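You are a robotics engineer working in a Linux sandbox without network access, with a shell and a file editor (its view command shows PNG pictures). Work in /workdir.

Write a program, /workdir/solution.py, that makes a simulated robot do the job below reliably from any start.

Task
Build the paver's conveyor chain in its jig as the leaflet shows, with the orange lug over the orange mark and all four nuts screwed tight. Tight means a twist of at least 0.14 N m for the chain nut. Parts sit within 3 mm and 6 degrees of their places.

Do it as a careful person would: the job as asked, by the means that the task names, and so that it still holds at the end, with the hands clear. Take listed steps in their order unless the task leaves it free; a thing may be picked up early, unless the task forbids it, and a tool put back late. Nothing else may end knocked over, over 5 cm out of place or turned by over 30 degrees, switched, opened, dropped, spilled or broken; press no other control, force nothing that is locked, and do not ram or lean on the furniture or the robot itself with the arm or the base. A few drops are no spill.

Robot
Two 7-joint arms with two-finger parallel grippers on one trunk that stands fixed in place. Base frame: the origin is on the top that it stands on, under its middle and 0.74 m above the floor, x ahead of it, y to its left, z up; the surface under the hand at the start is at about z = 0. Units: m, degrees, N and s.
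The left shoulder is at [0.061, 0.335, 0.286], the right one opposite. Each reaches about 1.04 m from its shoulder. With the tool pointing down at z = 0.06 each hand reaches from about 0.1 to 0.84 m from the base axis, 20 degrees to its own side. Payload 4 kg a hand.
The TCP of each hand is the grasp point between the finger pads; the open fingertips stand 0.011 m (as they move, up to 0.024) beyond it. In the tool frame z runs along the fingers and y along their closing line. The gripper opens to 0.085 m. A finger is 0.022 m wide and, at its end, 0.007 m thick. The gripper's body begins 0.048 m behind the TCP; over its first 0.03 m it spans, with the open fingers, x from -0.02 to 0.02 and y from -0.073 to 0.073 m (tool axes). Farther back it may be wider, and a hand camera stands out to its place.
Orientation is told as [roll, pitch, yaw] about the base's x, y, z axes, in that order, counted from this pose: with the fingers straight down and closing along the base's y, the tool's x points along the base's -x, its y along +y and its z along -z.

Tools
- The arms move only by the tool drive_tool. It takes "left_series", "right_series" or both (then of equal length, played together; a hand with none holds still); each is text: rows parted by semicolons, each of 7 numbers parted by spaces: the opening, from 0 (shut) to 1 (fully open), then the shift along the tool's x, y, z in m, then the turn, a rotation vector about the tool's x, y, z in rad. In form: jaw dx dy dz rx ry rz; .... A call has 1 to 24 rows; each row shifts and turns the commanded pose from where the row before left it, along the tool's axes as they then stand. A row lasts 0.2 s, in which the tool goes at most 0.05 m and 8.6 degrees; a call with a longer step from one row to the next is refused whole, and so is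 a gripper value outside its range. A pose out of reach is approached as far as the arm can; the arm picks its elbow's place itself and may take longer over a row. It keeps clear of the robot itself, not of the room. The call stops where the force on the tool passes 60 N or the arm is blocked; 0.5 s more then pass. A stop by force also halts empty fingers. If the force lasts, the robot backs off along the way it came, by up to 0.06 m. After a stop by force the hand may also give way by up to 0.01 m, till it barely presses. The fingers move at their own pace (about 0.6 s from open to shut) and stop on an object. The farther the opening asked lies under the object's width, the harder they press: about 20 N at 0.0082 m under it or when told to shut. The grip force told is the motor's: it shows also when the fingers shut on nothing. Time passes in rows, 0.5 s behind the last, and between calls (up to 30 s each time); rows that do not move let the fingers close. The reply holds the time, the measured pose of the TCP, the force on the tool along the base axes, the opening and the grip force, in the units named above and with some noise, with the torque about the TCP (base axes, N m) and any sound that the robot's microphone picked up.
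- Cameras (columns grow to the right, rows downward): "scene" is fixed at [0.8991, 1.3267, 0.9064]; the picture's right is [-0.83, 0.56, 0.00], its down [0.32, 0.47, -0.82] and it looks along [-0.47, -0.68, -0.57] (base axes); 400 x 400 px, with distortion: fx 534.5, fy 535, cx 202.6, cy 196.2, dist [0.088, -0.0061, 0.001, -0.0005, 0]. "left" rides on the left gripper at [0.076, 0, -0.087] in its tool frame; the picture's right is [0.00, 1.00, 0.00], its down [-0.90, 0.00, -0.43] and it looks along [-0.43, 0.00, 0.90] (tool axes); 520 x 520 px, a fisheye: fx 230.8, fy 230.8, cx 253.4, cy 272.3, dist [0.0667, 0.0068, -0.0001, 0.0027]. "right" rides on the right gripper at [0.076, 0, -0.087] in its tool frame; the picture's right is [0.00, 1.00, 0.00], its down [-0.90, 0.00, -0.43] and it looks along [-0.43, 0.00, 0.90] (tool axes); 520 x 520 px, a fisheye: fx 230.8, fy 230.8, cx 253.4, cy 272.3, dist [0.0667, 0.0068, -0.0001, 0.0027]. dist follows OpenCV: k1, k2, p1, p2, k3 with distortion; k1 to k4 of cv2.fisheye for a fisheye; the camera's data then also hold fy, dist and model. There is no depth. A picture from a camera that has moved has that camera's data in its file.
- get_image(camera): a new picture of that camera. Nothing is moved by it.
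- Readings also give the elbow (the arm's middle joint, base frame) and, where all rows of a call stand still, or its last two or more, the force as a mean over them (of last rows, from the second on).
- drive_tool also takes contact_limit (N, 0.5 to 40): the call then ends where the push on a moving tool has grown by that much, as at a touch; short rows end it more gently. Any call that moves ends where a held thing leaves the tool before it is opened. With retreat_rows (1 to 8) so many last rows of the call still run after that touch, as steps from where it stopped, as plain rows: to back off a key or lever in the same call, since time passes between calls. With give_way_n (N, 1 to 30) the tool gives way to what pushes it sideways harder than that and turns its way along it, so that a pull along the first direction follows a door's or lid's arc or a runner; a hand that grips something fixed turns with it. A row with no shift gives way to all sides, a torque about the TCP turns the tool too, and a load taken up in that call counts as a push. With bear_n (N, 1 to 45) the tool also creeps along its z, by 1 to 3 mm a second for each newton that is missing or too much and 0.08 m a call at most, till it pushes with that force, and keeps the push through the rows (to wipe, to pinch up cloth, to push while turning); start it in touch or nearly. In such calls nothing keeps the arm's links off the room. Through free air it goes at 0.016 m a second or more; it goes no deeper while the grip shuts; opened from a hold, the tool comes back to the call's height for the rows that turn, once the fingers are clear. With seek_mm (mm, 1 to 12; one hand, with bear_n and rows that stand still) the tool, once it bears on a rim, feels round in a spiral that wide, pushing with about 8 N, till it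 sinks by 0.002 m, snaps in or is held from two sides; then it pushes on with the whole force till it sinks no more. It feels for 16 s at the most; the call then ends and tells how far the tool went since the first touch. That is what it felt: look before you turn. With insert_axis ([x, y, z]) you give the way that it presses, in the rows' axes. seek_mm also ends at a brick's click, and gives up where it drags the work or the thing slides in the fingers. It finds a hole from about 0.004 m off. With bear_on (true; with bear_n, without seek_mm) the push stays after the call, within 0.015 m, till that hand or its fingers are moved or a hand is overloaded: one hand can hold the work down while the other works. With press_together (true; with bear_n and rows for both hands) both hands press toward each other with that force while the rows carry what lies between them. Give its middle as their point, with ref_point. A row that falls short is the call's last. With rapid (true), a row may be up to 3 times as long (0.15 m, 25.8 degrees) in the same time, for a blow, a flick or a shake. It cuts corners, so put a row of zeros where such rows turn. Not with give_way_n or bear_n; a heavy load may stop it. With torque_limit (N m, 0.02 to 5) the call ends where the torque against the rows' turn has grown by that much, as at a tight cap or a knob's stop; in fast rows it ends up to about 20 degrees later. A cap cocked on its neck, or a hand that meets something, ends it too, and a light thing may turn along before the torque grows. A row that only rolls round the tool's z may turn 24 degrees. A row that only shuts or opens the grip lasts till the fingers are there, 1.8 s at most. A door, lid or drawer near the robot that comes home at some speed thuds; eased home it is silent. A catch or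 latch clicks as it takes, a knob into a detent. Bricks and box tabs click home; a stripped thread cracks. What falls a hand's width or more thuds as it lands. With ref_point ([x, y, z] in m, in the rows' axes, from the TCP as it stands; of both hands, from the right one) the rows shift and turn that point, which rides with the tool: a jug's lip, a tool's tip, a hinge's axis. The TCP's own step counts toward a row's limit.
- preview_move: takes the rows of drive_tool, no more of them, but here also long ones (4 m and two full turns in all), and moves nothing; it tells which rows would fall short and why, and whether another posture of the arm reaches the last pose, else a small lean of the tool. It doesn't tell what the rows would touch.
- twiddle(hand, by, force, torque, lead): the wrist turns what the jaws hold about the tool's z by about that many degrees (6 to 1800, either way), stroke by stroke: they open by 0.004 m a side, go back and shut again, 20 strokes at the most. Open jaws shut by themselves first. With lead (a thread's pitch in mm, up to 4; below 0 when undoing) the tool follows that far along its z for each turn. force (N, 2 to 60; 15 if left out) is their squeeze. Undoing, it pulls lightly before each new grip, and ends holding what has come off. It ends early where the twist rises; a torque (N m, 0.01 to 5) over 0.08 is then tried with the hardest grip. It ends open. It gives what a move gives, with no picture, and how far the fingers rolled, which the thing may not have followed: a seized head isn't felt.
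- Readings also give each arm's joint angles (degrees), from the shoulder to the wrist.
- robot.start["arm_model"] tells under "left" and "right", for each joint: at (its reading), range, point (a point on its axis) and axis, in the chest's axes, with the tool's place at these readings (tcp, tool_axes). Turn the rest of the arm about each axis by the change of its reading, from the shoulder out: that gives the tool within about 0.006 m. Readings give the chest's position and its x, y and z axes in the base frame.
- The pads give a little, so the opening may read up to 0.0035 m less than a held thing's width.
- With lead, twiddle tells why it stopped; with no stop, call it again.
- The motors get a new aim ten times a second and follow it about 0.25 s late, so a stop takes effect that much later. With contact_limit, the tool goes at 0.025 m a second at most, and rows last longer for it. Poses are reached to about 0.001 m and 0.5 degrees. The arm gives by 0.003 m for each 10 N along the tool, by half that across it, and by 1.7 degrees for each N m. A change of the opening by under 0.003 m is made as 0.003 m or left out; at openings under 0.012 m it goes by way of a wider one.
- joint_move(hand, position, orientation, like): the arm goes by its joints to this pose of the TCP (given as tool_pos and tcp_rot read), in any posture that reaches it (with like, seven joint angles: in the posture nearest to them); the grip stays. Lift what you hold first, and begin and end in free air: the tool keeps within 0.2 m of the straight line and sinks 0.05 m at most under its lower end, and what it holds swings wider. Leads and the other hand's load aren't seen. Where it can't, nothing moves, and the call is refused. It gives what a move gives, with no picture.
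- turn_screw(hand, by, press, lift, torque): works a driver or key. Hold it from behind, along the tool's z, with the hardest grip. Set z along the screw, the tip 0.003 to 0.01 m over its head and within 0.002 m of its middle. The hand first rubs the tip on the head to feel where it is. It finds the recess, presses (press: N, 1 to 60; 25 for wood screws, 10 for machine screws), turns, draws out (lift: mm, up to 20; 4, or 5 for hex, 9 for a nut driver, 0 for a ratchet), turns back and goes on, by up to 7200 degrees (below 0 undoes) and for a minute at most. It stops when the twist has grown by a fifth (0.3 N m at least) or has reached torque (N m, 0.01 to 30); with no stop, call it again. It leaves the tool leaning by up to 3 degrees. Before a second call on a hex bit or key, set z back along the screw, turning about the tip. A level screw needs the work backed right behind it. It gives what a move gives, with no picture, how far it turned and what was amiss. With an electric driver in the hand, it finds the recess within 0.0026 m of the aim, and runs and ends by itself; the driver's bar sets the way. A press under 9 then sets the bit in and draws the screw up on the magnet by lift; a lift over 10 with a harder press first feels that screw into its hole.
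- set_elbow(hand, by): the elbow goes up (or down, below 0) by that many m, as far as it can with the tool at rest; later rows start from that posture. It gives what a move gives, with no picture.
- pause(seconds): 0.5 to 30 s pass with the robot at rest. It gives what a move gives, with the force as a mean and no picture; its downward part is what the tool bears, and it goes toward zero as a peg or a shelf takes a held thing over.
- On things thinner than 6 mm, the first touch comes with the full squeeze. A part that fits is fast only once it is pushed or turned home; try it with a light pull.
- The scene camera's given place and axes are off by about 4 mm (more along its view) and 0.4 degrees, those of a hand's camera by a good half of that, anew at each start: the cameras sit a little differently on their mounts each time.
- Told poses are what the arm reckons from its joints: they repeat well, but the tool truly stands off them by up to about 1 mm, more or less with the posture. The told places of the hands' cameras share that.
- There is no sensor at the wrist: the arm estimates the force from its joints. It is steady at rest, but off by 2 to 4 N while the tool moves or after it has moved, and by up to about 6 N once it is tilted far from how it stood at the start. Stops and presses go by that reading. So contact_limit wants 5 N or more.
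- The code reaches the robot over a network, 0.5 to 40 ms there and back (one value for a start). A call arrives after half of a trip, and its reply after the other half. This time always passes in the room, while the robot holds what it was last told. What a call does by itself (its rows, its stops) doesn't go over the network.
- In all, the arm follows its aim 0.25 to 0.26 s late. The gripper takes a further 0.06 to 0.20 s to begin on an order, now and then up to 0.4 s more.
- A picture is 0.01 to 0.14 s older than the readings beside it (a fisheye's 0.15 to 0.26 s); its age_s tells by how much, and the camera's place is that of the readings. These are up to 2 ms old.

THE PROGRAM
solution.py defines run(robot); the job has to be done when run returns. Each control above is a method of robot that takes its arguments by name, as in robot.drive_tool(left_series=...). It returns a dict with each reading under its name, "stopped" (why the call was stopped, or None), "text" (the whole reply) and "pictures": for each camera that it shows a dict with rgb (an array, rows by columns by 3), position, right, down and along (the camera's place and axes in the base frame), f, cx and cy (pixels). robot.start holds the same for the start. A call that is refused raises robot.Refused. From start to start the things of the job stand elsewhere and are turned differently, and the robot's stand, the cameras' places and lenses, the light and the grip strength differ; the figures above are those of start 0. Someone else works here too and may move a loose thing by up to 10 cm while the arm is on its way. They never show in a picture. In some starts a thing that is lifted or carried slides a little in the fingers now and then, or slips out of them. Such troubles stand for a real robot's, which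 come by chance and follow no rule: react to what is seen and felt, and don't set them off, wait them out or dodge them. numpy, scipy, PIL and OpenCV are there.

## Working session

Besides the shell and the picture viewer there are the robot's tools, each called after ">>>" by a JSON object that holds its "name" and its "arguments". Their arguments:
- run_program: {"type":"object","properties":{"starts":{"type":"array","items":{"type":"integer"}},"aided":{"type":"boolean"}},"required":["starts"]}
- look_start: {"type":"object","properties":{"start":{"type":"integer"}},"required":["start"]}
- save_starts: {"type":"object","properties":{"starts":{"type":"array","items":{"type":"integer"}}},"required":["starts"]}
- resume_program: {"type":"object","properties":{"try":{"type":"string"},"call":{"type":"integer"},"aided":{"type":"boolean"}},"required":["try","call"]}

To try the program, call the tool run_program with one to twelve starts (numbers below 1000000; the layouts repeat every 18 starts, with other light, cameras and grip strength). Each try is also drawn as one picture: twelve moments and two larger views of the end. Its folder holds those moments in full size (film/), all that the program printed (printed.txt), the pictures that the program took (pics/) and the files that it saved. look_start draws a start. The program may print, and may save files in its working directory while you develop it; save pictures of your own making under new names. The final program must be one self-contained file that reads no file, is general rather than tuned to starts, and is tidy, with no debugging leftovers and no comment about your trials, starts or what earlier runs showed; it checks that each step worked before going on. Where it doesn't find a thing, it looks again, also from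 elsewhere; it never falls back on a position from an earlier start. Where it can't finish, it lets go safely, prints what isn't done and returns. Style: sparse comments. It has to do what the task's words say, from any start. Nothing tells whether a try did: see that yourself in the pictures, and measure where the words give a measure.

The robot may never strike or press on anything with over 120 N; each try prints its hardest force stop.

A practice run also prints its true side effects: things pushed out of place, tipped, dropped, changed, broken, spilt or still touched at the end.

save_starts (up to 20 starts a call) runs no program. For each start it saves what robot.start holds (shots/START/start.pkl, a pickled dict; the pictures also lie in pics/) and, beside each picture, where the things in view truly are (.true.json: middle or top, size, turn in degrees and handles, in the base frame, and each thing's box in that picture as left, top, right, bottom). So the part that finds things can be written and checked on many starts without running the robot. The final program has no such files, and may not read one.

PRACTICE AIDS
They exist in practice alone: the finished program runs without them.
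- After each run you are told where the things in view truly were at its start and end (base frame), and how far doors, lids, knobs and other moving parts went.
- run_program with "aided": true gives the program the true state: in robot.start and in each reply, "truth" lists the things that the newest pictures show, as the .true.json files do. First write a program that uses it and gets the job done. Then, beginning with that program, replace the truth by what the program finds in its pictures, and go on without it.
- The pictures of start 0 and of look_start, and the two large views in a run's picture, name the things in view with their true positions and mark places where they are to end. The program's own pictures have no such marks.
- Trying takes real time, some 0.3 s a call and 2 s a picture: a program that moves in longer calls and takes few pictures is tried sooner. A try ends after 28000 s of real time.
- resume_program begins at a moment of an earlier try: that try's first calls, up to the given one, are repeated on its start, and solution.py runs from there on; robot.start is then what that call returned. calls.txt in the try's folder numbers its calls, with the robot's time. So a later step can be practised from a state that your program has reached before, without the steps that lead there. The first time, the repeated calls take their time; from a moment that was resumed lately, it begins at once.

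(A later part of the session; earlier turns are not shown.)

```bash
cd /workdir && cat src/40_plan.py
```

```text
# ---------------------------------------------------------------- planning grasps

class Pinch(NamedTuple):
    """Where the pads close on a part: over a point, between two heights. Yaw 0 closes along its y."""
    point: tuple
    yaws: tuple
    width: float
    low: float
    high: float

    @property
    def opening(self):
        return min(self.width + 0.014, FULL_OPENING)

    @functools.cache
    def tools(self, pitches, backs=(0,)):
        """Poses of the tool in the part's frame, drawn back by so much, in which the pads still bear."""
        tip, tools = fingertip(self.width), []
        pad = np.array([(x, 0, tip - depth) for x in np.linspace(-0.011, 0.011, 12)
                        for depth in np.arange(0, 0.035, 0.001)])
        line = [(*self.point, z) for z in np.arange(self.low, self.high, 0.0003)]
        for yaw, pitch, back in itertools.product(self.yaws, pitches, backs):
            R = pointing_down(yaw, pitch)
            points = pad @ R.T
            z = self.low - points[:, 2].min()
            centre = points[points[:, 2] + z < self.high, :2].mean(0)
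            tool = Pose((*(self.point - centre), z), R) @ Pose(-back * UP)
            across_pad, _, along_pad = tool.local(line).T
            if not back or ((abs(across_pad) < 0.01) & (along_pad < tip - 0.002)).sum() > 12:
                tools.append((tool, 50 * back))
        return tools


ANY_YAW = tuple(range(0, 360, 30))
BY_EDGES = [Pinch((x, 0), (0,), 0.036, 0.0015, PLATE) for x in (0, -0.026)]
# The first pinch of each kind is the one that is firm enough for fitting.
PINCHES = {
    "pin link": [Pinch((0, 0), (90,), 0.076, 0.028, 0.064), Pinch(HOLES[0], ANY_YAW, 0.012, 0.03, 0.064)],
    "bushed link": [BY_EDGES[0], Pinch(HOLES[0], ANY_YAW, 0.02, 0.012, 0.038)],
    "roller": [Pinch((0, 0), (0,), 0.032, 0.005, 0.025)],
    "inner bar": BY_EDGES,
    "outer bar": BY_EDGES,
    "lug bar": [Pinch((0, 0.011), (0, 180), 0.058, 0.0015, PLATE),
                *[Pinch((x, 0), (0, 180), 0.036, 0.0015, PLATE) for x in (-0.036, 0.036)]],
    "nut": [Pinch((0, 0), (0,), 0.019, 0.002, 0.011), Pinch((0, 0), (90,), 0.0219, 0.002, 0.011)],
}
FINGERTIPS = Pinch((0, 0), (), 0, 0, 0)
STAGING_COST = 3
DRAG = 0.04


class Plan(NamedTuple):
    cost: float
    hand: Hand
    part: Part
    pinch: Pinch
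    tool: Pose
    source: Pose
    target: Pose = None


def headroom(shape):
    """How much lower a hand of this shape may go over the bench."""
    return np.minimum(lowest(shape) - 0.0012, lowest(shape[..., -len(HAND_BALLS):, :]) - 0.008)


def station_costs(hand, poses, pinch, bodies):
    """How awkward it is to come straight down to each tool pose; infinite where it can't be done."""
    tools, linkage = stack(poses), hand.linkage
    _, _, _, yaw, side, inward = linkage.polar(tools).T
    roll, lean = abs(yaw - 180) + abs(np.degrees(side)), np.degrees(np.hypot(side, inward))
    spare = np.minimum(linkage.spare(tools), linkage.spare(tools.shifted(CLEAR_HEIGHT * UP)))
    able = (spare > 0) & (roll < 166) & (lean < 66) & (headroom(carried(tools, hand_balls(pinch.width))) > 0)
    costs = lean / 80 + (lean / 60) ** 4 + roll / 600 + np.maximum(roll - 140, 0) / 50
    costs += np.maximum(0.025 - spare, 0) * 30
    for pose in hand.shunned:
        same = norm((tools.R - pose.R).reshape(-1, 9)) < 0.45
        costs += (norm(tools.p - pose.p) < 0.04) * (0.5 + 3 * same)
    if able.any():
        tools = Pose(tools.p[able], tools.R[able])
        shape = carried(tools, hand_balls(pinch.opening))
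        swept = [shape + (0, 0, z, 0) for z in (0.002, 0.012, 0.027, 0.05, 0.08)]
        room = gaps(np.concatenate([*swept, linkage.balls(tools)], 1), bodies, enough=0.015)
        costs[able] += np.where(room.min(1) < 0.0025, np.inf, ((1 - room / 0.015) ** 2).sum(1))
    return np.where(able, costs, np.inf)


def takings(hand, part, pinch, tools, bodies):
    """For each pose of the tool on the part that can be reached, the best way to take it so."""
    sources = alike(part.kind, part.pose)
    costs = station_costs(hand, [source @ tool for tool, _ in tools for source in sources], pinch, bodies)
    return [Plan(cost + row.min(), hand, part, pinch, tool, sources[row.argmin()])
            for (tool, cost), row in zip(tools, costs.reshape(len(tools), -1)) if row.min() < np.inf]


def with_target(plan, targets, costs, bodies):
    costs = costs + station_costs(plan.hand, [target @ plan.tool for target in targets], plan.pinch, bodies)
    return plan._replace(cost=plan.cost + costs.min(), target=targets[costs.argmin()])


def with_landing(plan, landings, bodies):
    """Ends the plan on a free spot. A part let go a little tilted falls upright; else it stays lying."""
    upright = swing(plan.tool.R[:, 2], -UP)
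    lean, targets, costs = np.degrees(norm(upright)), [], []
    shape = carried(plan.tool, hand_balls(plan.pinch.width))
    for tilt in sorted({min(tilt, lean) for tilt in (0, 12, 24, 180)}):
        tilted = Pose(R=turn(upright * tilt / max(lean, 1)))
        foot = lowest(carried(tilted, rim_balls(plan.part.kind)))
        fall = max(foot - headroom(carried(tilted, shape)) + 0.0002, 0)
        cost = 250 * fall + (5 if tilt > 24 else tilt / 30 + (0 < tilt and lean < 35))
        targets += [pose @ tilted.shifted((fall - foot) * UP) for pose, _ in landings]
        costs += [cost + later + norm(pose.p - plan.source.p) for pose, later in landings]
    return with_target(plan, targets, np.array(costs), bodies)


def cheapest(plans):
    return min((plan for plan in plans if plan.cost < np.inf), key=lambda plan: plan.cost, default=None)


def fitting_plan(hand, part, seat, bodies):
    """The best way to bring the part straight to its seat; a far-stretched arm is less exact."""
    if part.pose.tilt > 5:
        return None
    pinch, others = PINCHES[part.kind][0], [body for body in bodies if body is not part]
    tools = pinch.tools((0,) if part.kind == "nut" else (-20, -10, 0, 10, 20))
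    stretch = 25 * max(hand.linkage.distance(seat.p) - 0.55, 0)
    targets = alike(part.kind, seat, any_yaw=part.kind == "nut")
    return cheapest(with_target(plan, targets, stretch, others) for plan in takings(hand, part, pinch, tools, bodies))


def staging_plan(hand, part, landings, bodies):
    """The best way to stand the part on a free spot, from where it can be fitted."""
    plans, best = [], None
    for index, pinch in enumerate(PINCHES[part.kind]):
        tools = pinch.tools(tuple(range(-100, 101, 10)), (0, 0.004, 0.008, 0.012))
        plans += takings(hand, part, pinch, [(tool, cost + (index > 0)) for tool, cost in tools], bodies)
    for plan in sorted(plans, key=lambda plan: plan.cost)[:40]:
        if landings and (best is None or plan.cost + 0.3 < best.cost):
            plan = with_landing(plan, landings, [body for body in bodies if body is not part])
            best = cheapest([plan, best or plan])
    return best and best._replace(cost=best.cost + STAGING_COST, target=None)


def dragging_plan(hand, part, bodies, loose):
    """The best way to draw the part into the open, with the shut fingertips pressing on its top."""
    others = [body for body in bodies if body is not part]
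    shifts = np.array([about("z", part.pose.yaw + 90 + yaw) @ (DRAG, 0, 0) for yaw in ANY_YAW])
    rim = carried(part.pose.shifted(0.001 * UP), rim_balls(part.kind))[:, :3]
    room = gaps(sized(np.stack([rim + share * shifts[:, None] for share in (0.2, 0.5, 1)], 1), 0), others, 0.02)
    firmness = [0.15 if body in loose else 1 for body in others]
    crowding = ((1 - 50 * room + 3 * (room < 0)) * firmness).sum((1, 2))
    plans = []
    for yaw, pitch in itertools.product(ANY_YAW, (-20, 0, 20)):
        R = pointing_down(part.pose.yaw + yaw, pitch)
        within = Pose(part.pose(middle(part.kind)) - fingertip(0) * R[:, 2], R)
        tools = [within.shifted(z * UP) for z in np.arange(0.05, -0.03, -0.001)]
        tool = tools[(clearance(carried(stack(tools), hand_balls(0)), [part]) < 0.004).argmax()]
        costs = station_costs(hand, [tool.shifted(shift) for shift in (0 * UP, *shifts)], FINGERTIPS, others)
        costs = costs[0] + costs[1:] + crowding
        plans.append(Plan(costs.min(), hand, part, FINGERTIPS, tool, Pose(), Pose(shifts[costs.argmin()])))
    return cheapest(plans)
```

```bash
cd /workdir && cat src/50_job.py | sed -n 1,330p
```

```text
# ---------------------------------------------------------------- the job

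# Places of the hands as wrist distance and heading from the shoulder, TCP height and tool yaw.
PARKS = {"left": [(0.36, 70, 0.3, 150), (0.45, 60, 0.25, 180), (0.45, 75, 0.25, 90)],
         "right": [(0.26, -10, 0.5, 300), (0.27, 0, 0.48, 220), (0.27, 10, 0.45, 120)]}
SURVEY = {"left": [(0.27, -25, 0.22, 90), (0.26, -72, 0.22, 110), (0.48, -62, 0.22, 150), (0.43, -18, 0.22, 180),
                   (0.54, 8, 0.22, 180), (0.47, 33, 0.22, 180), (0.27, 40, 0.22, 120)],
          "right": [(0.44, 80, 0.22, 90), (0.27, 66, 0.22, 140), (0.27, 45, 0.22, 180)]}
BACK_WALL = block(-1, 1, -1, -0.39, 0, 0.43)
BEHIND_JIG = block(-1, 1, -1, -0.125, 0, 0.28)
SPIN_IN_GRIP = {**dict.fromkeys(SHAPES, 0.02), "roller": 0, "pin link": 0.1, "nut": 0.1}
LEAST_SUPPORT = {**dict.fromkeys(SHAPES, 0.55), "pin link": 0.45, "bushed link": 0.45}


class Workplace:
    """What is known of the bench, and how the hands get about and look at it."""

    def __init__(self, robot):
        self.robot = robot
        self.hands = [Hand(robot, "right"), Hand(robot, "left")]
        self.busy = list(self.hands)
        self.jig = self.leaflet = None
        self.furniture, self.rack, self.loose, self.mounted = [], [], [], []
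        self.last_seen, self.doubted = None, []

    def room(self):
        return self.furniture + self.rack + self.loose + self.mounted

    def missing(self):
        counts = {kind: count - sum(part.kind == kind for part in self.loose + self.mounted)
                  for kind, count in COUNTS.items()}
        return {kind: count for kind, count in counts.items() if count > 0}

    def remaining(self):
        return [step for step in RECIPE if all(part.step != step for part in self.mounted)]

    def other(self, hand):
        return self.hands[hand is self.hands[0]]

    def cross(self, hand, goal, then=()):
        return hand.travel(goal, self.room(), TRUNK + self.other(hand).bodies(), then)

    def park(self, hand):
        if any(self.cross(hand, hand.linkage.from_polar(*place)) for place in PARKS[hand.name]):
            self.busy.remove(hand)

    def go(self, hand, goal, then=()):
        """Parks the other hand and brings this one to the goal; False if there is no way."""
        if self.other(hand) in self.busy:
            self.park(self.other(hand))
        if hand not in self.busy:
            self.busy.append(hand)
        return self.cross(hand, goal, then)

    def look(self, hand):
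        hand.drive([hand.aim])
        picture = self.robot.get_image(camera=hand.name)["pictures"][hand.name]
        return View(picture, hand)

    def tour(self, hand, poses):
        return [self.look(hand) for pose in poses if self.go(hand, pose)]

    def learn(self):
        self.spot_jig()
        views = []
        for hand in self.hands:
            views += self.calibrate_on_jig(hand)
            views += self.tour(hand, [hand.linkage.from_polar(*place) for place in SURVEY[hand.name]])
        self.loose = self.search(views, self.missing())
        bars = [part.pose.p for part in self.loose if part.pose.p[2] > RACK_TOP / 2]
        if bars:
            u, v, _ = self.jig.local(bars).T
            self.rack = [Body([block(u.min() - 0.045, u.max() + 0.045, np.median(v) - 0.034,
                                     np.median(v) + 0.034, 0, RACK_TOP)], self.jig)]

    def spot_jig(self):
        pictures = self.robot.start["pictures"]
        views = [View(pictures["scene"])] + [View(pictures[hand.name], hand) for hand in self.hands]
        self.jig = find_jig(views)
        for yaw in (90, 180, 270):
            if self.jig is None:
                hand = self.hands[1]
                views += self.tour(hand, [hand.linkage.from_polar(0.3, -20, 0.4, yaw)])
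                self.jig = find_jig(views)
        if self.jig is None:
            raise Trouble("the jig is not to be seen")
        self.furniture = [Body([BEHIND_JIG, BACK_WALL], self.jig)]

    def calibrate_on_jig(self, hand):
        views = []
        for height in (0.12, 0.15, 0.18):
            poses = []
            for u, yaw in ((0.05, 65), (0.05, 155), (-0.07, 245), (-0.07, 335)):
                pose = Pose(self.jig((u, 0, height)), pointing_down(self.jig.yaw + yaw))
                relative = hand.linkage.polar(pose)[3]
                poses.append(Pose(pose.p, about("z", np.clip(relative, 20, 340) - relative) @ pose.R))
            views += self.tour(hand, sorted(poses, key=lambda pose: -hand.linkage.polar(pose)[3]))
            if len(views) < 3:
                continue
            hand.mount_error, jig, support = calibrate(views, Body(JIG, find_jig(views) or self.jig))
            if support > 0.5:
                self.jig, self.leaflet = jig, find_leaflet(views, jig) or self.leaflet
                self.furniture = [Body(JIG, jig), Body([BACK_WALL], jig), self.leaflet or Body([BEHIND_JIG], jig)]
                if self.leaflet or height > 0.16:
                    return views
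        raise Trouble("the jig does not look as it should")

    def search(self, views, wanted):
        eyes = np.array([view.camera.p for view in views])
        reach = 0.05 + 0.7 * eyes[:, 2].max()
        known = TRUNK + self.furniture + self.loose + self.mounted
        return Search(views, eyes.min(0) - reach, eyes.max(0) + reach).parts(wanted, known)

    def measure_loose(self, view, part):
        """Fits a loose part to the view; False if it is not there."""
        others = [Body(DECK, self.jig)] + [other for other in self.loose + self.mounted if other is not part]
        if len(visible_edges(view, part, others)) < 0.4 * len(features(part.kind)[0][1]):
            return True
        pose, support = fit([view], part, ON_BENCH, others, windows=(6, 3, 1.5, 1.5))
        if support < 0.6 or norm(pose.p - part.pose.p) > 0.001:
            again = best_fit([view], part, ON_BENCH, others, 0.003, spins=part.spins())
            pose, support = again if again[1] > support else (pose, support)
        if support > 0.38:
            part.pose = pose
        return support > 0.38

    def review(self, view, focus):
        """Measures the loose parts round a point afresh, and forgets those that have gone."""
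        self.loose = [part for part in self.loose
                      if norm((part.pose.p - focus)[:2]) > 0.13 or self.measure_loose(view, part)]

    def look_round(self, point, yaws):
        """Views of a point on the bench from several sides."""
        def ease(hand):
            return abs(hand.linkage.distance(point) - 0.42) + 0.1 * (hand not in self.busy)

        views = []
        for hand in sorted(self.hands, key=ease):
            ahead = hand.linkage.polar(hand.aim)[3] < 180
            for yaw in (yaws if ahead else yaws[::-1]) if len(views) < 3 else ():
                for back, height in ((0, 0.15), (0.05, 0.17), (0.1, 0.2), (0.16, 0.22)):
                    spot = point + back * self.jig.R[:, 1] * np.sign(0.05 - self.jig.local(point)[1])
                    distance, heading, *_ = hand.linkage.polar(Pose(spot, TOOL_DOWN))
                    hand.opening = FULL_OPENING
                    pose = hand.linkage.from_polar(np.clip(distance, 0.265, 0.66), heading, height, yaw)
                    found = self.tour(hand, [pose])
                    views += found
                    if found:
                        break
        return views

    def in_the_way(self, kind):
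        """The loose parts that lie on the jig, and those of this kind that lie against it."""
        def gap(part):
            outline = self.jig.local(carried(part.pose, rim_balls(part.kind))[:, :3]) * (1, 1, 0)
            return JIG[0].distance(outline + BASE_TOP / 2 * UP).min()

        return [part for part in self.loose if gap(part) < (0.01 if part.kind == kind else -0.004)]

    def hunt(self, kind, seat):
        """Looks for the missing parts where one was last seen, then all over the bench."""
        tiles = self.jig([(u, v, 0) for u in (-0.4, -0.16, 0.08, 0.32, 0.52) for v in (-0.07, 0.18)])
        tiles, sides = sorted(tiles, key=lambda tile: norm(tile - self.last_seen)), ((70, 180, 290), (30, 130, 240))
        for yaws, tile in [*itertools.product(sides, [self.last_seen]), *itertools.product(sides, tiles)]:
            views = self.look_round(tile, yaws)
            if len(views) < 2:
                continue
            self.review(max(views, key=lambda view: view.quality(tile * (1, 1, 0))), tile)
            for lost in [lost for lost, count in self.missing().items() for _ in range(count)]:
                hints = [part.pose for part in self.search(views, {lost: 2})] + [seat] * (lost == kind)
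                search = StraySearch(views, self.jig, self.loose + self.mounted, self.leaflet)
                part = search.find(lost, tile, 0.2, hints)
                if part.score > 0.8 + 0.1 * sum(norm(part.pose.p - point) < 0.03 for point in self.doubted):
                    self.loose.append(part)
            if kind not in self.missing() or self.in_the_way(kind):
                return True
        return False

    def landings(self, part):
        """Free places for the part, each with the cost of taking it from there with the arm nearest the jig."""
        fitter = min(self.hands, key=lambda hand: hand.linkage.distance(self.jig.p))
        spots = self.jig([(u, v, 0) for u in np.arange(-0.35, 0.43, 0.02) for v in np.arange(-0.15, 0.21, 0.02)])
        spots = spots[abs(fitter.linkage.distance(spots) - 0.44) < 0.16]
        bodies = TRUNK + [body for body in self.room() if body is not part]
        room = clearance(sized(spots + 0.005 * UP, rim_balls(part.kind)[:, 0].max() + 0.012)[:, None], bodies)
        chosen = []
        for index in np.argsort(0.02 * norm(spots - self.jig.p) - room):
            if room[index] > 0 and all(norm(spots[index] - spot) > 0.06 for spot in chosen):
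                chosen.append(spots[index])
        poses = [level(*spot[:2], 0, yaw) for spot in chosen[:24] for yaw in ANY_YAW]
        if not poses:
            return []
        pinch = PINCHES[part.kind][0]
        grasps = [variant @ tool for pose in poses for variant in alike(part.kind, pose)
                  for tool, _ in pinch.tools((0,))]
        costs = station_costs(fitter, grasps, pinch, bodies).reshape(len(poses), -1).min(1)
        return [(pose, cost) for pose, cost in zip(poses, costs) if cost < 2]

    def jig_in(self, view, focus, held=()):
        pose, support = fit([view], Body(JIG, self.jig), (0.003, 0.003, 0.002, 0, 0, 0.005), [*held, *self.loose],
                            self.mounted, near=focus)
        if support < 0.3:
            raise Trouble("the jig is not seen well")
        return pose

    def nearby(self, focus, held=()):
        """The fitted parts round a point, each with the bodies that may hide it."""
        return [(part, [Body(DECK, self.jig), *held, *[other for other in self.mounted if other is not part]])
                for part in self.mounted if norm((part.pose.p - focus)[:2]) < 0.1]

    def track_chain(self, view, focus, held=()):
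        """Brings the jig and the parts on it into line with the picture."""
        pose = self.jig_in(view, focus, held)
        shift, self.jig = pose @ self.jig.inverse(), pose
        for part in self.mounted:
            part.pose = shift @ part.pose
        for part, others in self.nearby(focus, held):
            spin = 0 if part.kind == "roller" else 0.003
            found, support = fit([view], part, (2e-4, 2e-4, 0, 0, 0, spin), others, windows=(2.5, 1.5, 1.5))
            if support > 0.3:
                part.pose = found

    def inspect(self, focus, new=()):
        """Measures the chain round a point from several sides; what isn't seen counts as lost."""
        views, all_known = self.look_round(focus, (70, 180, 290)), not self.missing()
        for view in views:
            view.camera = self.jig @ self.jig_in(view, focus, new).inverse() @ view.camera
        for part, others in self.nearby(focus, new):
            found, support = best_fit(views, part, part.play(), others, 0.0015, part.spins())
            if support > 0.3:
                part.pose = found
            if support < LEAST_SUPPORT[part.kind] - 0.05 and all_known and len(views) > 2 and self.uncovered(part):
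                self.mounted.remove(part)
                self.last_seen = part.pose.p
        return views

    def uncovered(self, part):
        """Whether a fitted part could be taken off again as it is."""
        _, u, z = part.step
        return not any(abs(other.step[1] - u) <= 1 and other.step[2] > z for other in self.mounted)

    def seat(self, kind, u, z):
        """Where a part belongs, going by the pins and bushes as they stand."""
        nominal = self.jig @ level(u * PITCH, 0, z)
        if kind == "pin link":
            return nominal
        carrier = "bushed link" if kind in ("roller", "inner bar") else "pin link"
        pegs = [part.pose((*hole, 0)) for part in self.mounted if part.kind == carrier for hole in HOLES]
        pegs = np.array(pegs + [self.jig((*post.corners[0], 0)) for post in POSTS if carrier == "pin link"])
        holes = nominal([(0, 0, 0)] if kind in ROUND else [(*hole, 0) for hole in HOLES])
        mates = np.array([pegs[norm((pegs - hole)[:, :2]).argmin()] for hole in holes])
        along = mates[-1] - mates[0] if len(mates) > 1 else nominal.R[:, 0]
        return level(*mates.mean(0)[:2], nominal.p[2], np.degrees(np.arctan2(along[1], along[0])))


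def sits(kind, pose, seat):
    off = seat.inverse() @ pose
    turned = kind not in ROUND and abs(wrap(off.yaw, SYMMETRY[kind])) > 4
    return norm(off.p[:2]) < 0.0028 and abs(off.p[2]) < 0.0022 and off.tilt < 4 and not turned


def require(why, what):
    if why:
        raise Trouble(f"{what} was stopped ({why})")


class Job(Workplace):
    def __init__(self, robot):
        super().__init__(robot)
        self.plan = self.held = self.driven_home = None

    # ---- taking and leaving parts

    def choose(self, kind, seat):
        """The best plan for a part of this kind. Whatever lies in the way is taken first."""
        def best(plans):
            return cheapest(plan._replace(cost=plan.cost + 0.5 * (plan.hand not in self.busy))
                            for plan in plans if plan)

        parts = self.in_the_way(kind) or [part for part in self.loose if part.kind == kind]
        pairs, bodies = list(itertools.product(self.hands, parts)), TRUNK + self.room()
        plan = best(fitting_plan(hand, part, seat, bodies) for hand, part in pairs if part.kind == kind)
        if plan is None or (plan.cost > STAGING_COST + 1 and not plan.part.staged):
            plan = best([plan] + [staging_plan(hand, part, self.landings(part), bodies) for hand, part in pairs])
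        plan = plan or best(dragging_plan(hand, part, bodies, self.loose) for hand, part in pairs)
        if plan is None or plan.part.misses > 3:
            part = plan.part if plan else parts[0]
            self.last_seen = part.pose.p
            self.doubted.append(part.pose.p)
            self.loose.remove(part)
            raise Trouble(f"the {part.kind} can't be taken as it seems to lie")
        return plan

    def approach(self, hand, goal):
        """Brings the hand over a pose to which it can then be lowered."""
        if self.go(hand, hand.hover(goal), then=[goal]):
            return True
        hand.shunned.append(goal)
        return False

    def fetch(self, plan):
        hand, part, pinch = plan.hand, plan.part, plan.pinch
        part.pose, self.last_seen, hand.opening = plan.source, plan.source.p, pinch.opening
        if not self.approach(hand, plan.source @ plan.tool):
            part.misses += 1
            raise Trouble(f"there is no way to the {part.kind}")
        view = self.look(hand)
        self.review(view, part.pose.p)
        if self.missing():
            self.loose += [found for found in self.search([view], self.missing()) if self.measure_loose(view, found)]
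        if part not in self.loose or norm(part.pose.p - plan.source.p) > 0.008:
            raise Trouble(f"the {part.kind} has moved")
        grasp = part.pose @ plan.tool
        if station_costs(hand, [grasp], pinch, TRUNK + self.room())[0] == np.inf:
            raise Trouble(f"something is in the way of the {part.kind}")
        self.loose.remove(part)
        hand.shunned.append(grasp)
        why = hand.lower(grasp, limit=10)
        require(hand.pose.p[2] > grasp.p[2] + 0.002 and why, f"reaching for the {part.kind}")
        if why:
            hand.drive([hand.aim.shifted(0.0015 * UP)])
        hand.jaws(0)
        self.plan, held = plan, hand.pose.inverse() @ part.pose
        held.p[1] = plan.tool.inverse().p[1]
        self.hold(held)
        self.check_grip()
        hand.shunned.pop()
        if part.kind in ROUND and plan.target is not None:
```

```bash
cd /workdir && cat src/50_job.py | sed -n 330,605p
```

```text
        if part.kind in ROUND and plan.target is not None:
            self.measure_taken(self.look(hand))
        self.lift()

    def hold(self, pose):
        self.held = pose
        self.plan.hand.load = carried(pose, rim_balls(self.plan.part.kind)[::2])

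    def drag(self, plan):
        hand, part = plan.hand, plan.part
        hand.opening, self.last_seen = 0, part.pose.p + plan.target.p
        if not self.approach(hand, plan.tool):
            part.misses += 1
            raise Trouble(f"there is no way to the {part.kind}")
        self.loose.remove(part)
        hand.shunned.append(plan.tool)
        if hand.lower(plan.tool.shifted(-0.008 * UP), [0.008, 0.004], limit=6):
            hand.drive([hand.aim.shifted(k / 8 * plan.target.p) for k in range(9)], bear_n=9)

    def lift(self, threaded=True):
        """Lifts the held part: off a pin it is undone or drawn by feel."""
        hand, part = self.plan.hand, self.plan.part
        pose = hand.pose @ self.held
        on_chain = pose.p[2] < 0.075 and (abs(self.jig.local(pose.p)[:2]) < (0.2, 0.02)).all()
        if threaded and on_chain and part.kind == "nut" and pose.p[2] > 0.056 and pose.tilt < 15:
            for _ in range(5):
                if hand.twiddle(-1, 0.5)[1] or hand.pose(self.held.p)[2] > 0.076:
                    break
            hand.jaws(0)
        require(hand.rise(**({"contact_limit": 25} if on_chain else {})), f"lifting the {part.kind}")
        self.check_grip()

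    def holding(self):
        hand = self.plan.hand
        return hand.opening == 0 and abs(hand.width - self.plan.pinch.width) < 0.004

    def check_grip(self):
        if not self.holding():
            raise Trouble(f"the {self.plan.part.kind} is not in the fingers")

    def release(self):
        plan, self.plan = self.plan, None
        self.last_seen = plan.hand.pose.p
        plan.hand.jaws(max(plan.pinch.opening, plan.hand.width + 0.008))
        plan.hand.load = plan.hand.load[:0]
        require(plan.hand.rise(), "drawing the hand back")

    def put_down(self):
        """Stands the held part on a free spot, or lowers it where it is if there is no way to one."""
        hand, part = self.plan.hand, self.plan.part
        landings, goal = self.landings(part), None
        for _ in range(6 if landings else 0):
            plan = with_landing(self.plan._replace(tool=self.held.inverse()), landings, TRUNK + self.room())
            if plan.cost < np.inf and self.approach(hand, plan.target @ plan.tool):
                goal = plan.target @ plan.tool
                break
        hand.lower((goal or hand.aim.shifted(-lowest(hand.shape(hand.aim)) * UP)).shifted(-0.0005 * UP), limit=8)
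        kept = self.holding()
        self.release()
        if goal and kept and plan.target.tilt < 30:
            part.pose = Pose(plan.target.p * (1, 1, 0), turn(swing(plan.target.R[:, 2], UP)) @ plan.target.R)
            part.staged = True
            self.loose.append(part)

    # ---- fitting parts

    def sight(self, attempt):
        """Carries the part to where the camera sees both it and its place."""
        hand, goal = self.plan.hand, self.plan.target @ self.held.inverse()
        hover = hand.hover(goal)
        for (ahead, aside), side in itertools.product(((0.045, 0.03), (0.02, 0.04), (0, 0.05), (0, 0)), (1, -1)):
            offset = hover.heading @ (ahead, aside * side * (-1) ** attempt, 0)
            if self.go(hand, hover.shifted(offset), then=[hover, goal]):
                return self.look(hand)
        hand.shunned.append(goal)
        raise Trouble("there is no way to the jig")

    def fit_held(self, view, starts, freedom, windows):
        """The best fit of the held part from these poses, with the freedom in level axes along the fingers."""
        return max((fit([view], Part(self.plan.part.kind, start), freedom, axes=view.tool.heading, windows=windows)
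                    for start in starts), key=lambda found: found[1])

    def measure_taken(self, view):
        """Finds a round part in the shut fingers while it still stands, and so its height is known."""
        taken, freedom = view.tool @ self.held, (0.003, 0.001, 0, 0, 0, SPIN_IN_GRIP[self.plan.part.kind])
        aside = [taken.shifted(x * view.tool.heading[:, 0]) for x in (-0.004, -0.002, 0.002, 0.004)]
        pose, support = favoured(*(self.fit_held(view, starts, freedom, (4, 2, 1.5, 1.5))
                                   for starts in ([taken], aside)))
        if support > 0.4:
            self.hold(view.tool.inverse() @ pose)

    def measure_held(self, view):
        """Finds the part in the fingers: as it was taken, unless it has clearly slid or swung."""
        self.check_grip()
        part, taken = self.plan.part, view.tool @ self.held
        spin = SPIN_IN_GRIP[part.kind]
        if part.kind in ROUND:
            pose, support = self.fit_held(view, [taken.shifted(z * UP) for z in (0, -0.003, -0.006, 0.002)],
                                          (0, 0.001, 0.003, 0, 0, spin), (4, 2, 1.5, 1.5))
            sunk, sight = taken.p[2] - pose.p[2], view.camera.p - pose.p
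            if sunk < 0.002:
                pose = pose.shifted(sunk * sight / sight[2])
            elif part.kind == "nut":
                self.hold(view.tool.inverse() @ pose)
                raise Trouble("the nut has slid in the fingers")
        else:
            pivot = view.tool @ Pose((fingertip(self.plan.pinch.width) - 0.004) * UP)
            slid = [pivot @ Pose((x, 0, z), about("y", pitch)) @ pivot.inverse() @ taken
                    for x in (-0.005, 0.005) for z in (0, 0.005) for pitch in (-20, -7, 7, 20)]
            pose, support = favoured(
                self.fit_held(view, [taken], (0.003, 0.001, 0.0005, 0.005, 0.02, spin), (8, 4, 2, 1.5, 1.5)),
                self.fit_held(view, slid, (0.01, 0.001, 0.005, 0.005, 0.3, spin), (12, 8, 4, 2, 1.5, 1.5)))
        if support < 0.3:
            raise Trouble(f"the {part.kind} is not seen in the fingers")
        part.pose = pose
        self.hold(view.tool.inverse() @ pose)

    def mount(self, kind, u, z):
        plan, hand, part = self.plan, self.plan.hand, self.plan.part
        for attempt in range(2):
            view = self.sight(attempt)
            self.measure_held(view)
            self.track_chain(view, plan.target.p, [part])
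            seat = self.seat(kind, u, z)
            spin = part.pose.yaw - seat.yaw
            seat = seat @ level(0, 0, 0, spin if kind in ROUND else 180 * round(spin / 180))
            goal = seat @ self.held.inverse()
            slanted = kind == "nut" and goal.tilt < 175
            if slanted or station_costs(hand, [goal], plan.pinch, TRUNK + self.room())[0] == np.inf:
                raise Trouble(f"the {kind} can't be fitted as it is held")
            home = self.screw(hand, goal) if kind == "nut" else self.slide(hand, goal, np.array(RIMS[kind]) - z)
            if home is not None:
                self.release()
                if not home:
                    raise Trouble(f"the {kind} may not have gone home")
                self.driven_home = (kind, u, z)
                return self.confirm(hand, Part(kind, seat), u, z)
            self.check_grip()
            self.lift(threaded=False)
        hand.shunned.append(goal)
        self.put_down()
        self.inspect(seat.p)
        raise Trouble(f"the {kind} does not go on")

    def slide(self, hand, goal, rims):
        """Lowers the part over its pins or into its pocket. Tells if it went home; None if it missed."""
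        def short():
            return hand.pose.p[2] - goal.p[2]

        if hand.lower(goal, rims) and self.holding():
            if short() > rims[-1] - 0.0035:
                return None
            if short() > 0.002:
                hand.drive(straight(hand.aim, Pose(hand.aim.p * (1, 1, 0) + goal.p * UP, hand.aim.R)),
                           contact_limit=15, give_way_n=3)
        return self.holding() and short() < 0.0025

    def screw(self, hand, goal):
        """Starts the nut on its thread and runs it down. Tells if it is tight; None if it missed the pin."""
        hand.lower(goal.shifted(0.006 * UP), [0.008, 0.004], limit=6)
        (*axis, bottom), left = hand.pose(self.held.p), THREAD_LENGTH
        if not (-0.003 < bottom - NUT_SEAT - THREAD_LENGTH < 0.001 and self.holding()):
            return None
        for _ in range(6):
            turns, why = hand.twiddle(1, 0.25)
            left -= LEAD * turns
            if why:
                return "twist" in why and left < 0.001
            height = np.clip(hand.pose.p[2] - goal.p[2], 0.001, max(left, 0) + 0.002)
            hand.drive(straight(hand.aim, Pose((*axis, goal.p[2] + height), hand.pose.heading @ TOOL_DOWN)))
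        return False

    def confirm(self, hand, part, u, z):
        """Looks at the part that was let go, and from all sides at a link or where there is doubt."""
        view = self.look(hand)
        self.track_chain(view, part.pose.p, [part])
        if "link" in part.kind or not self.seated([view], part, u, z):
            if not self.seated(self.inspect(part.pose.p, [part]), part, u, z):
                raise Trouble(f"the {part.kind} is not seen in its place")
        self.loose.append(part)

    def seated(self, views, part, u, z):
        seat, others = self.seat(part.kind, u, z), [Body(DECK, self.jig), *self.mounted]
        part.pose = level(*seat.p, part.pose.yaw)
        part.pose, support = best_fit(views, part, part.play(), others, 0.0015, spins=part.spins())
        free, better = fit(views, part, part.play() + (0, 0, 0.004, 0.05, 0.05, 0), others,
                           windows=(6, 4, 2.5, 1.5, 1.5))
        pose = free if better > support + 0.1 else part.pose
        return support > LEAST_SUPPORT[part.kind] and sits(part.kind, pose, seat)

    # ---- the whole job

    def free_hands(self):
        if self.plan is not None:
            if self.holding() and not self.plan.hand.rise(contact_limit=25):
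                self.put_down()
            else:
                self.release()
        for hand in self.busy:
            hand.rise()

    def adopt(self, step, seat):
        """Counts a part that sits in this step's place as fitted."""
        kind = step[0]
        for part in self.loose:
            if part.kind == kind and sits(kind, part.pose, seat) and (kind != "nut" or self.driven_home == step):
                self.loose.remove(part)
                part.pose, part.step = level(*part.pose.p[:2], seat.p[2], part.pose.yaw), step
                self.mounted.append(part)
                return True
        return False

    def advance(self, step):
        """Does the next thing that this step needs; False if its part is nowhere to be found."""
        self.free_hands()
        kind, seat = step[0], self.seat(*step)
        if self.adopt(step, seat):
            return True
        if kind in self.missing() and not self.in_the_way(kind):
            return self.hunt(kind, seat)
        self.driven_home = None
        plan = self.choose(kind, seat)
        if plan.pinch is FINGERTIPS:
            self.drag(plan)
        elif plan.target is None:
            self.fetch(plan)
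            self.put_down()
        else:
            self.fetch(plan)
            self.mount(*step)
        return True

    def build(self):
        self.learn()
        self.last_seen, tries = self.jig.p, dict.fromkeys(RECIPE, 0)
        while self.remaining():
            step = self.remaining()[0]
            tries[step] += 1
            if tries[step] > 40:
                raise Trouble(f"the {step[0]} would not go on")
            try:
                if not self.advance(step):
                    break
                if not self.remaining():
                    self.inspect(self.jig.p)
            except (Trouble, self.robot.Refused) as trouble:
                print(f"Trying again: {trouble}.")
        else:
            return
        raise Trouble(f"a {step[0]} is not to be found")

    def finish(self):
        """Lets go of whatever is held and takes the hands away."""
        for _ in range(3):
            try:
                self.free_hands()
                for hand in self.busy[:] if self.jig else []:
                    self.park(hand)
                return
            except (Trouble, self.robot.Refused) as trouble:
                print(f"Trying again: {trouble}.")


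def run(robot):
    job = Job(robot)
    try:
        job.build()
        print("The chain is built and its nuts are tight.")
    except (Trouble, robot.Refused) as trouble:
        left = ", ".join(kind for kind, _, _ in job.remaining())
        print(f"Not done: {trouble}. Still to be fitted: {left}.")
    job.finish()
```

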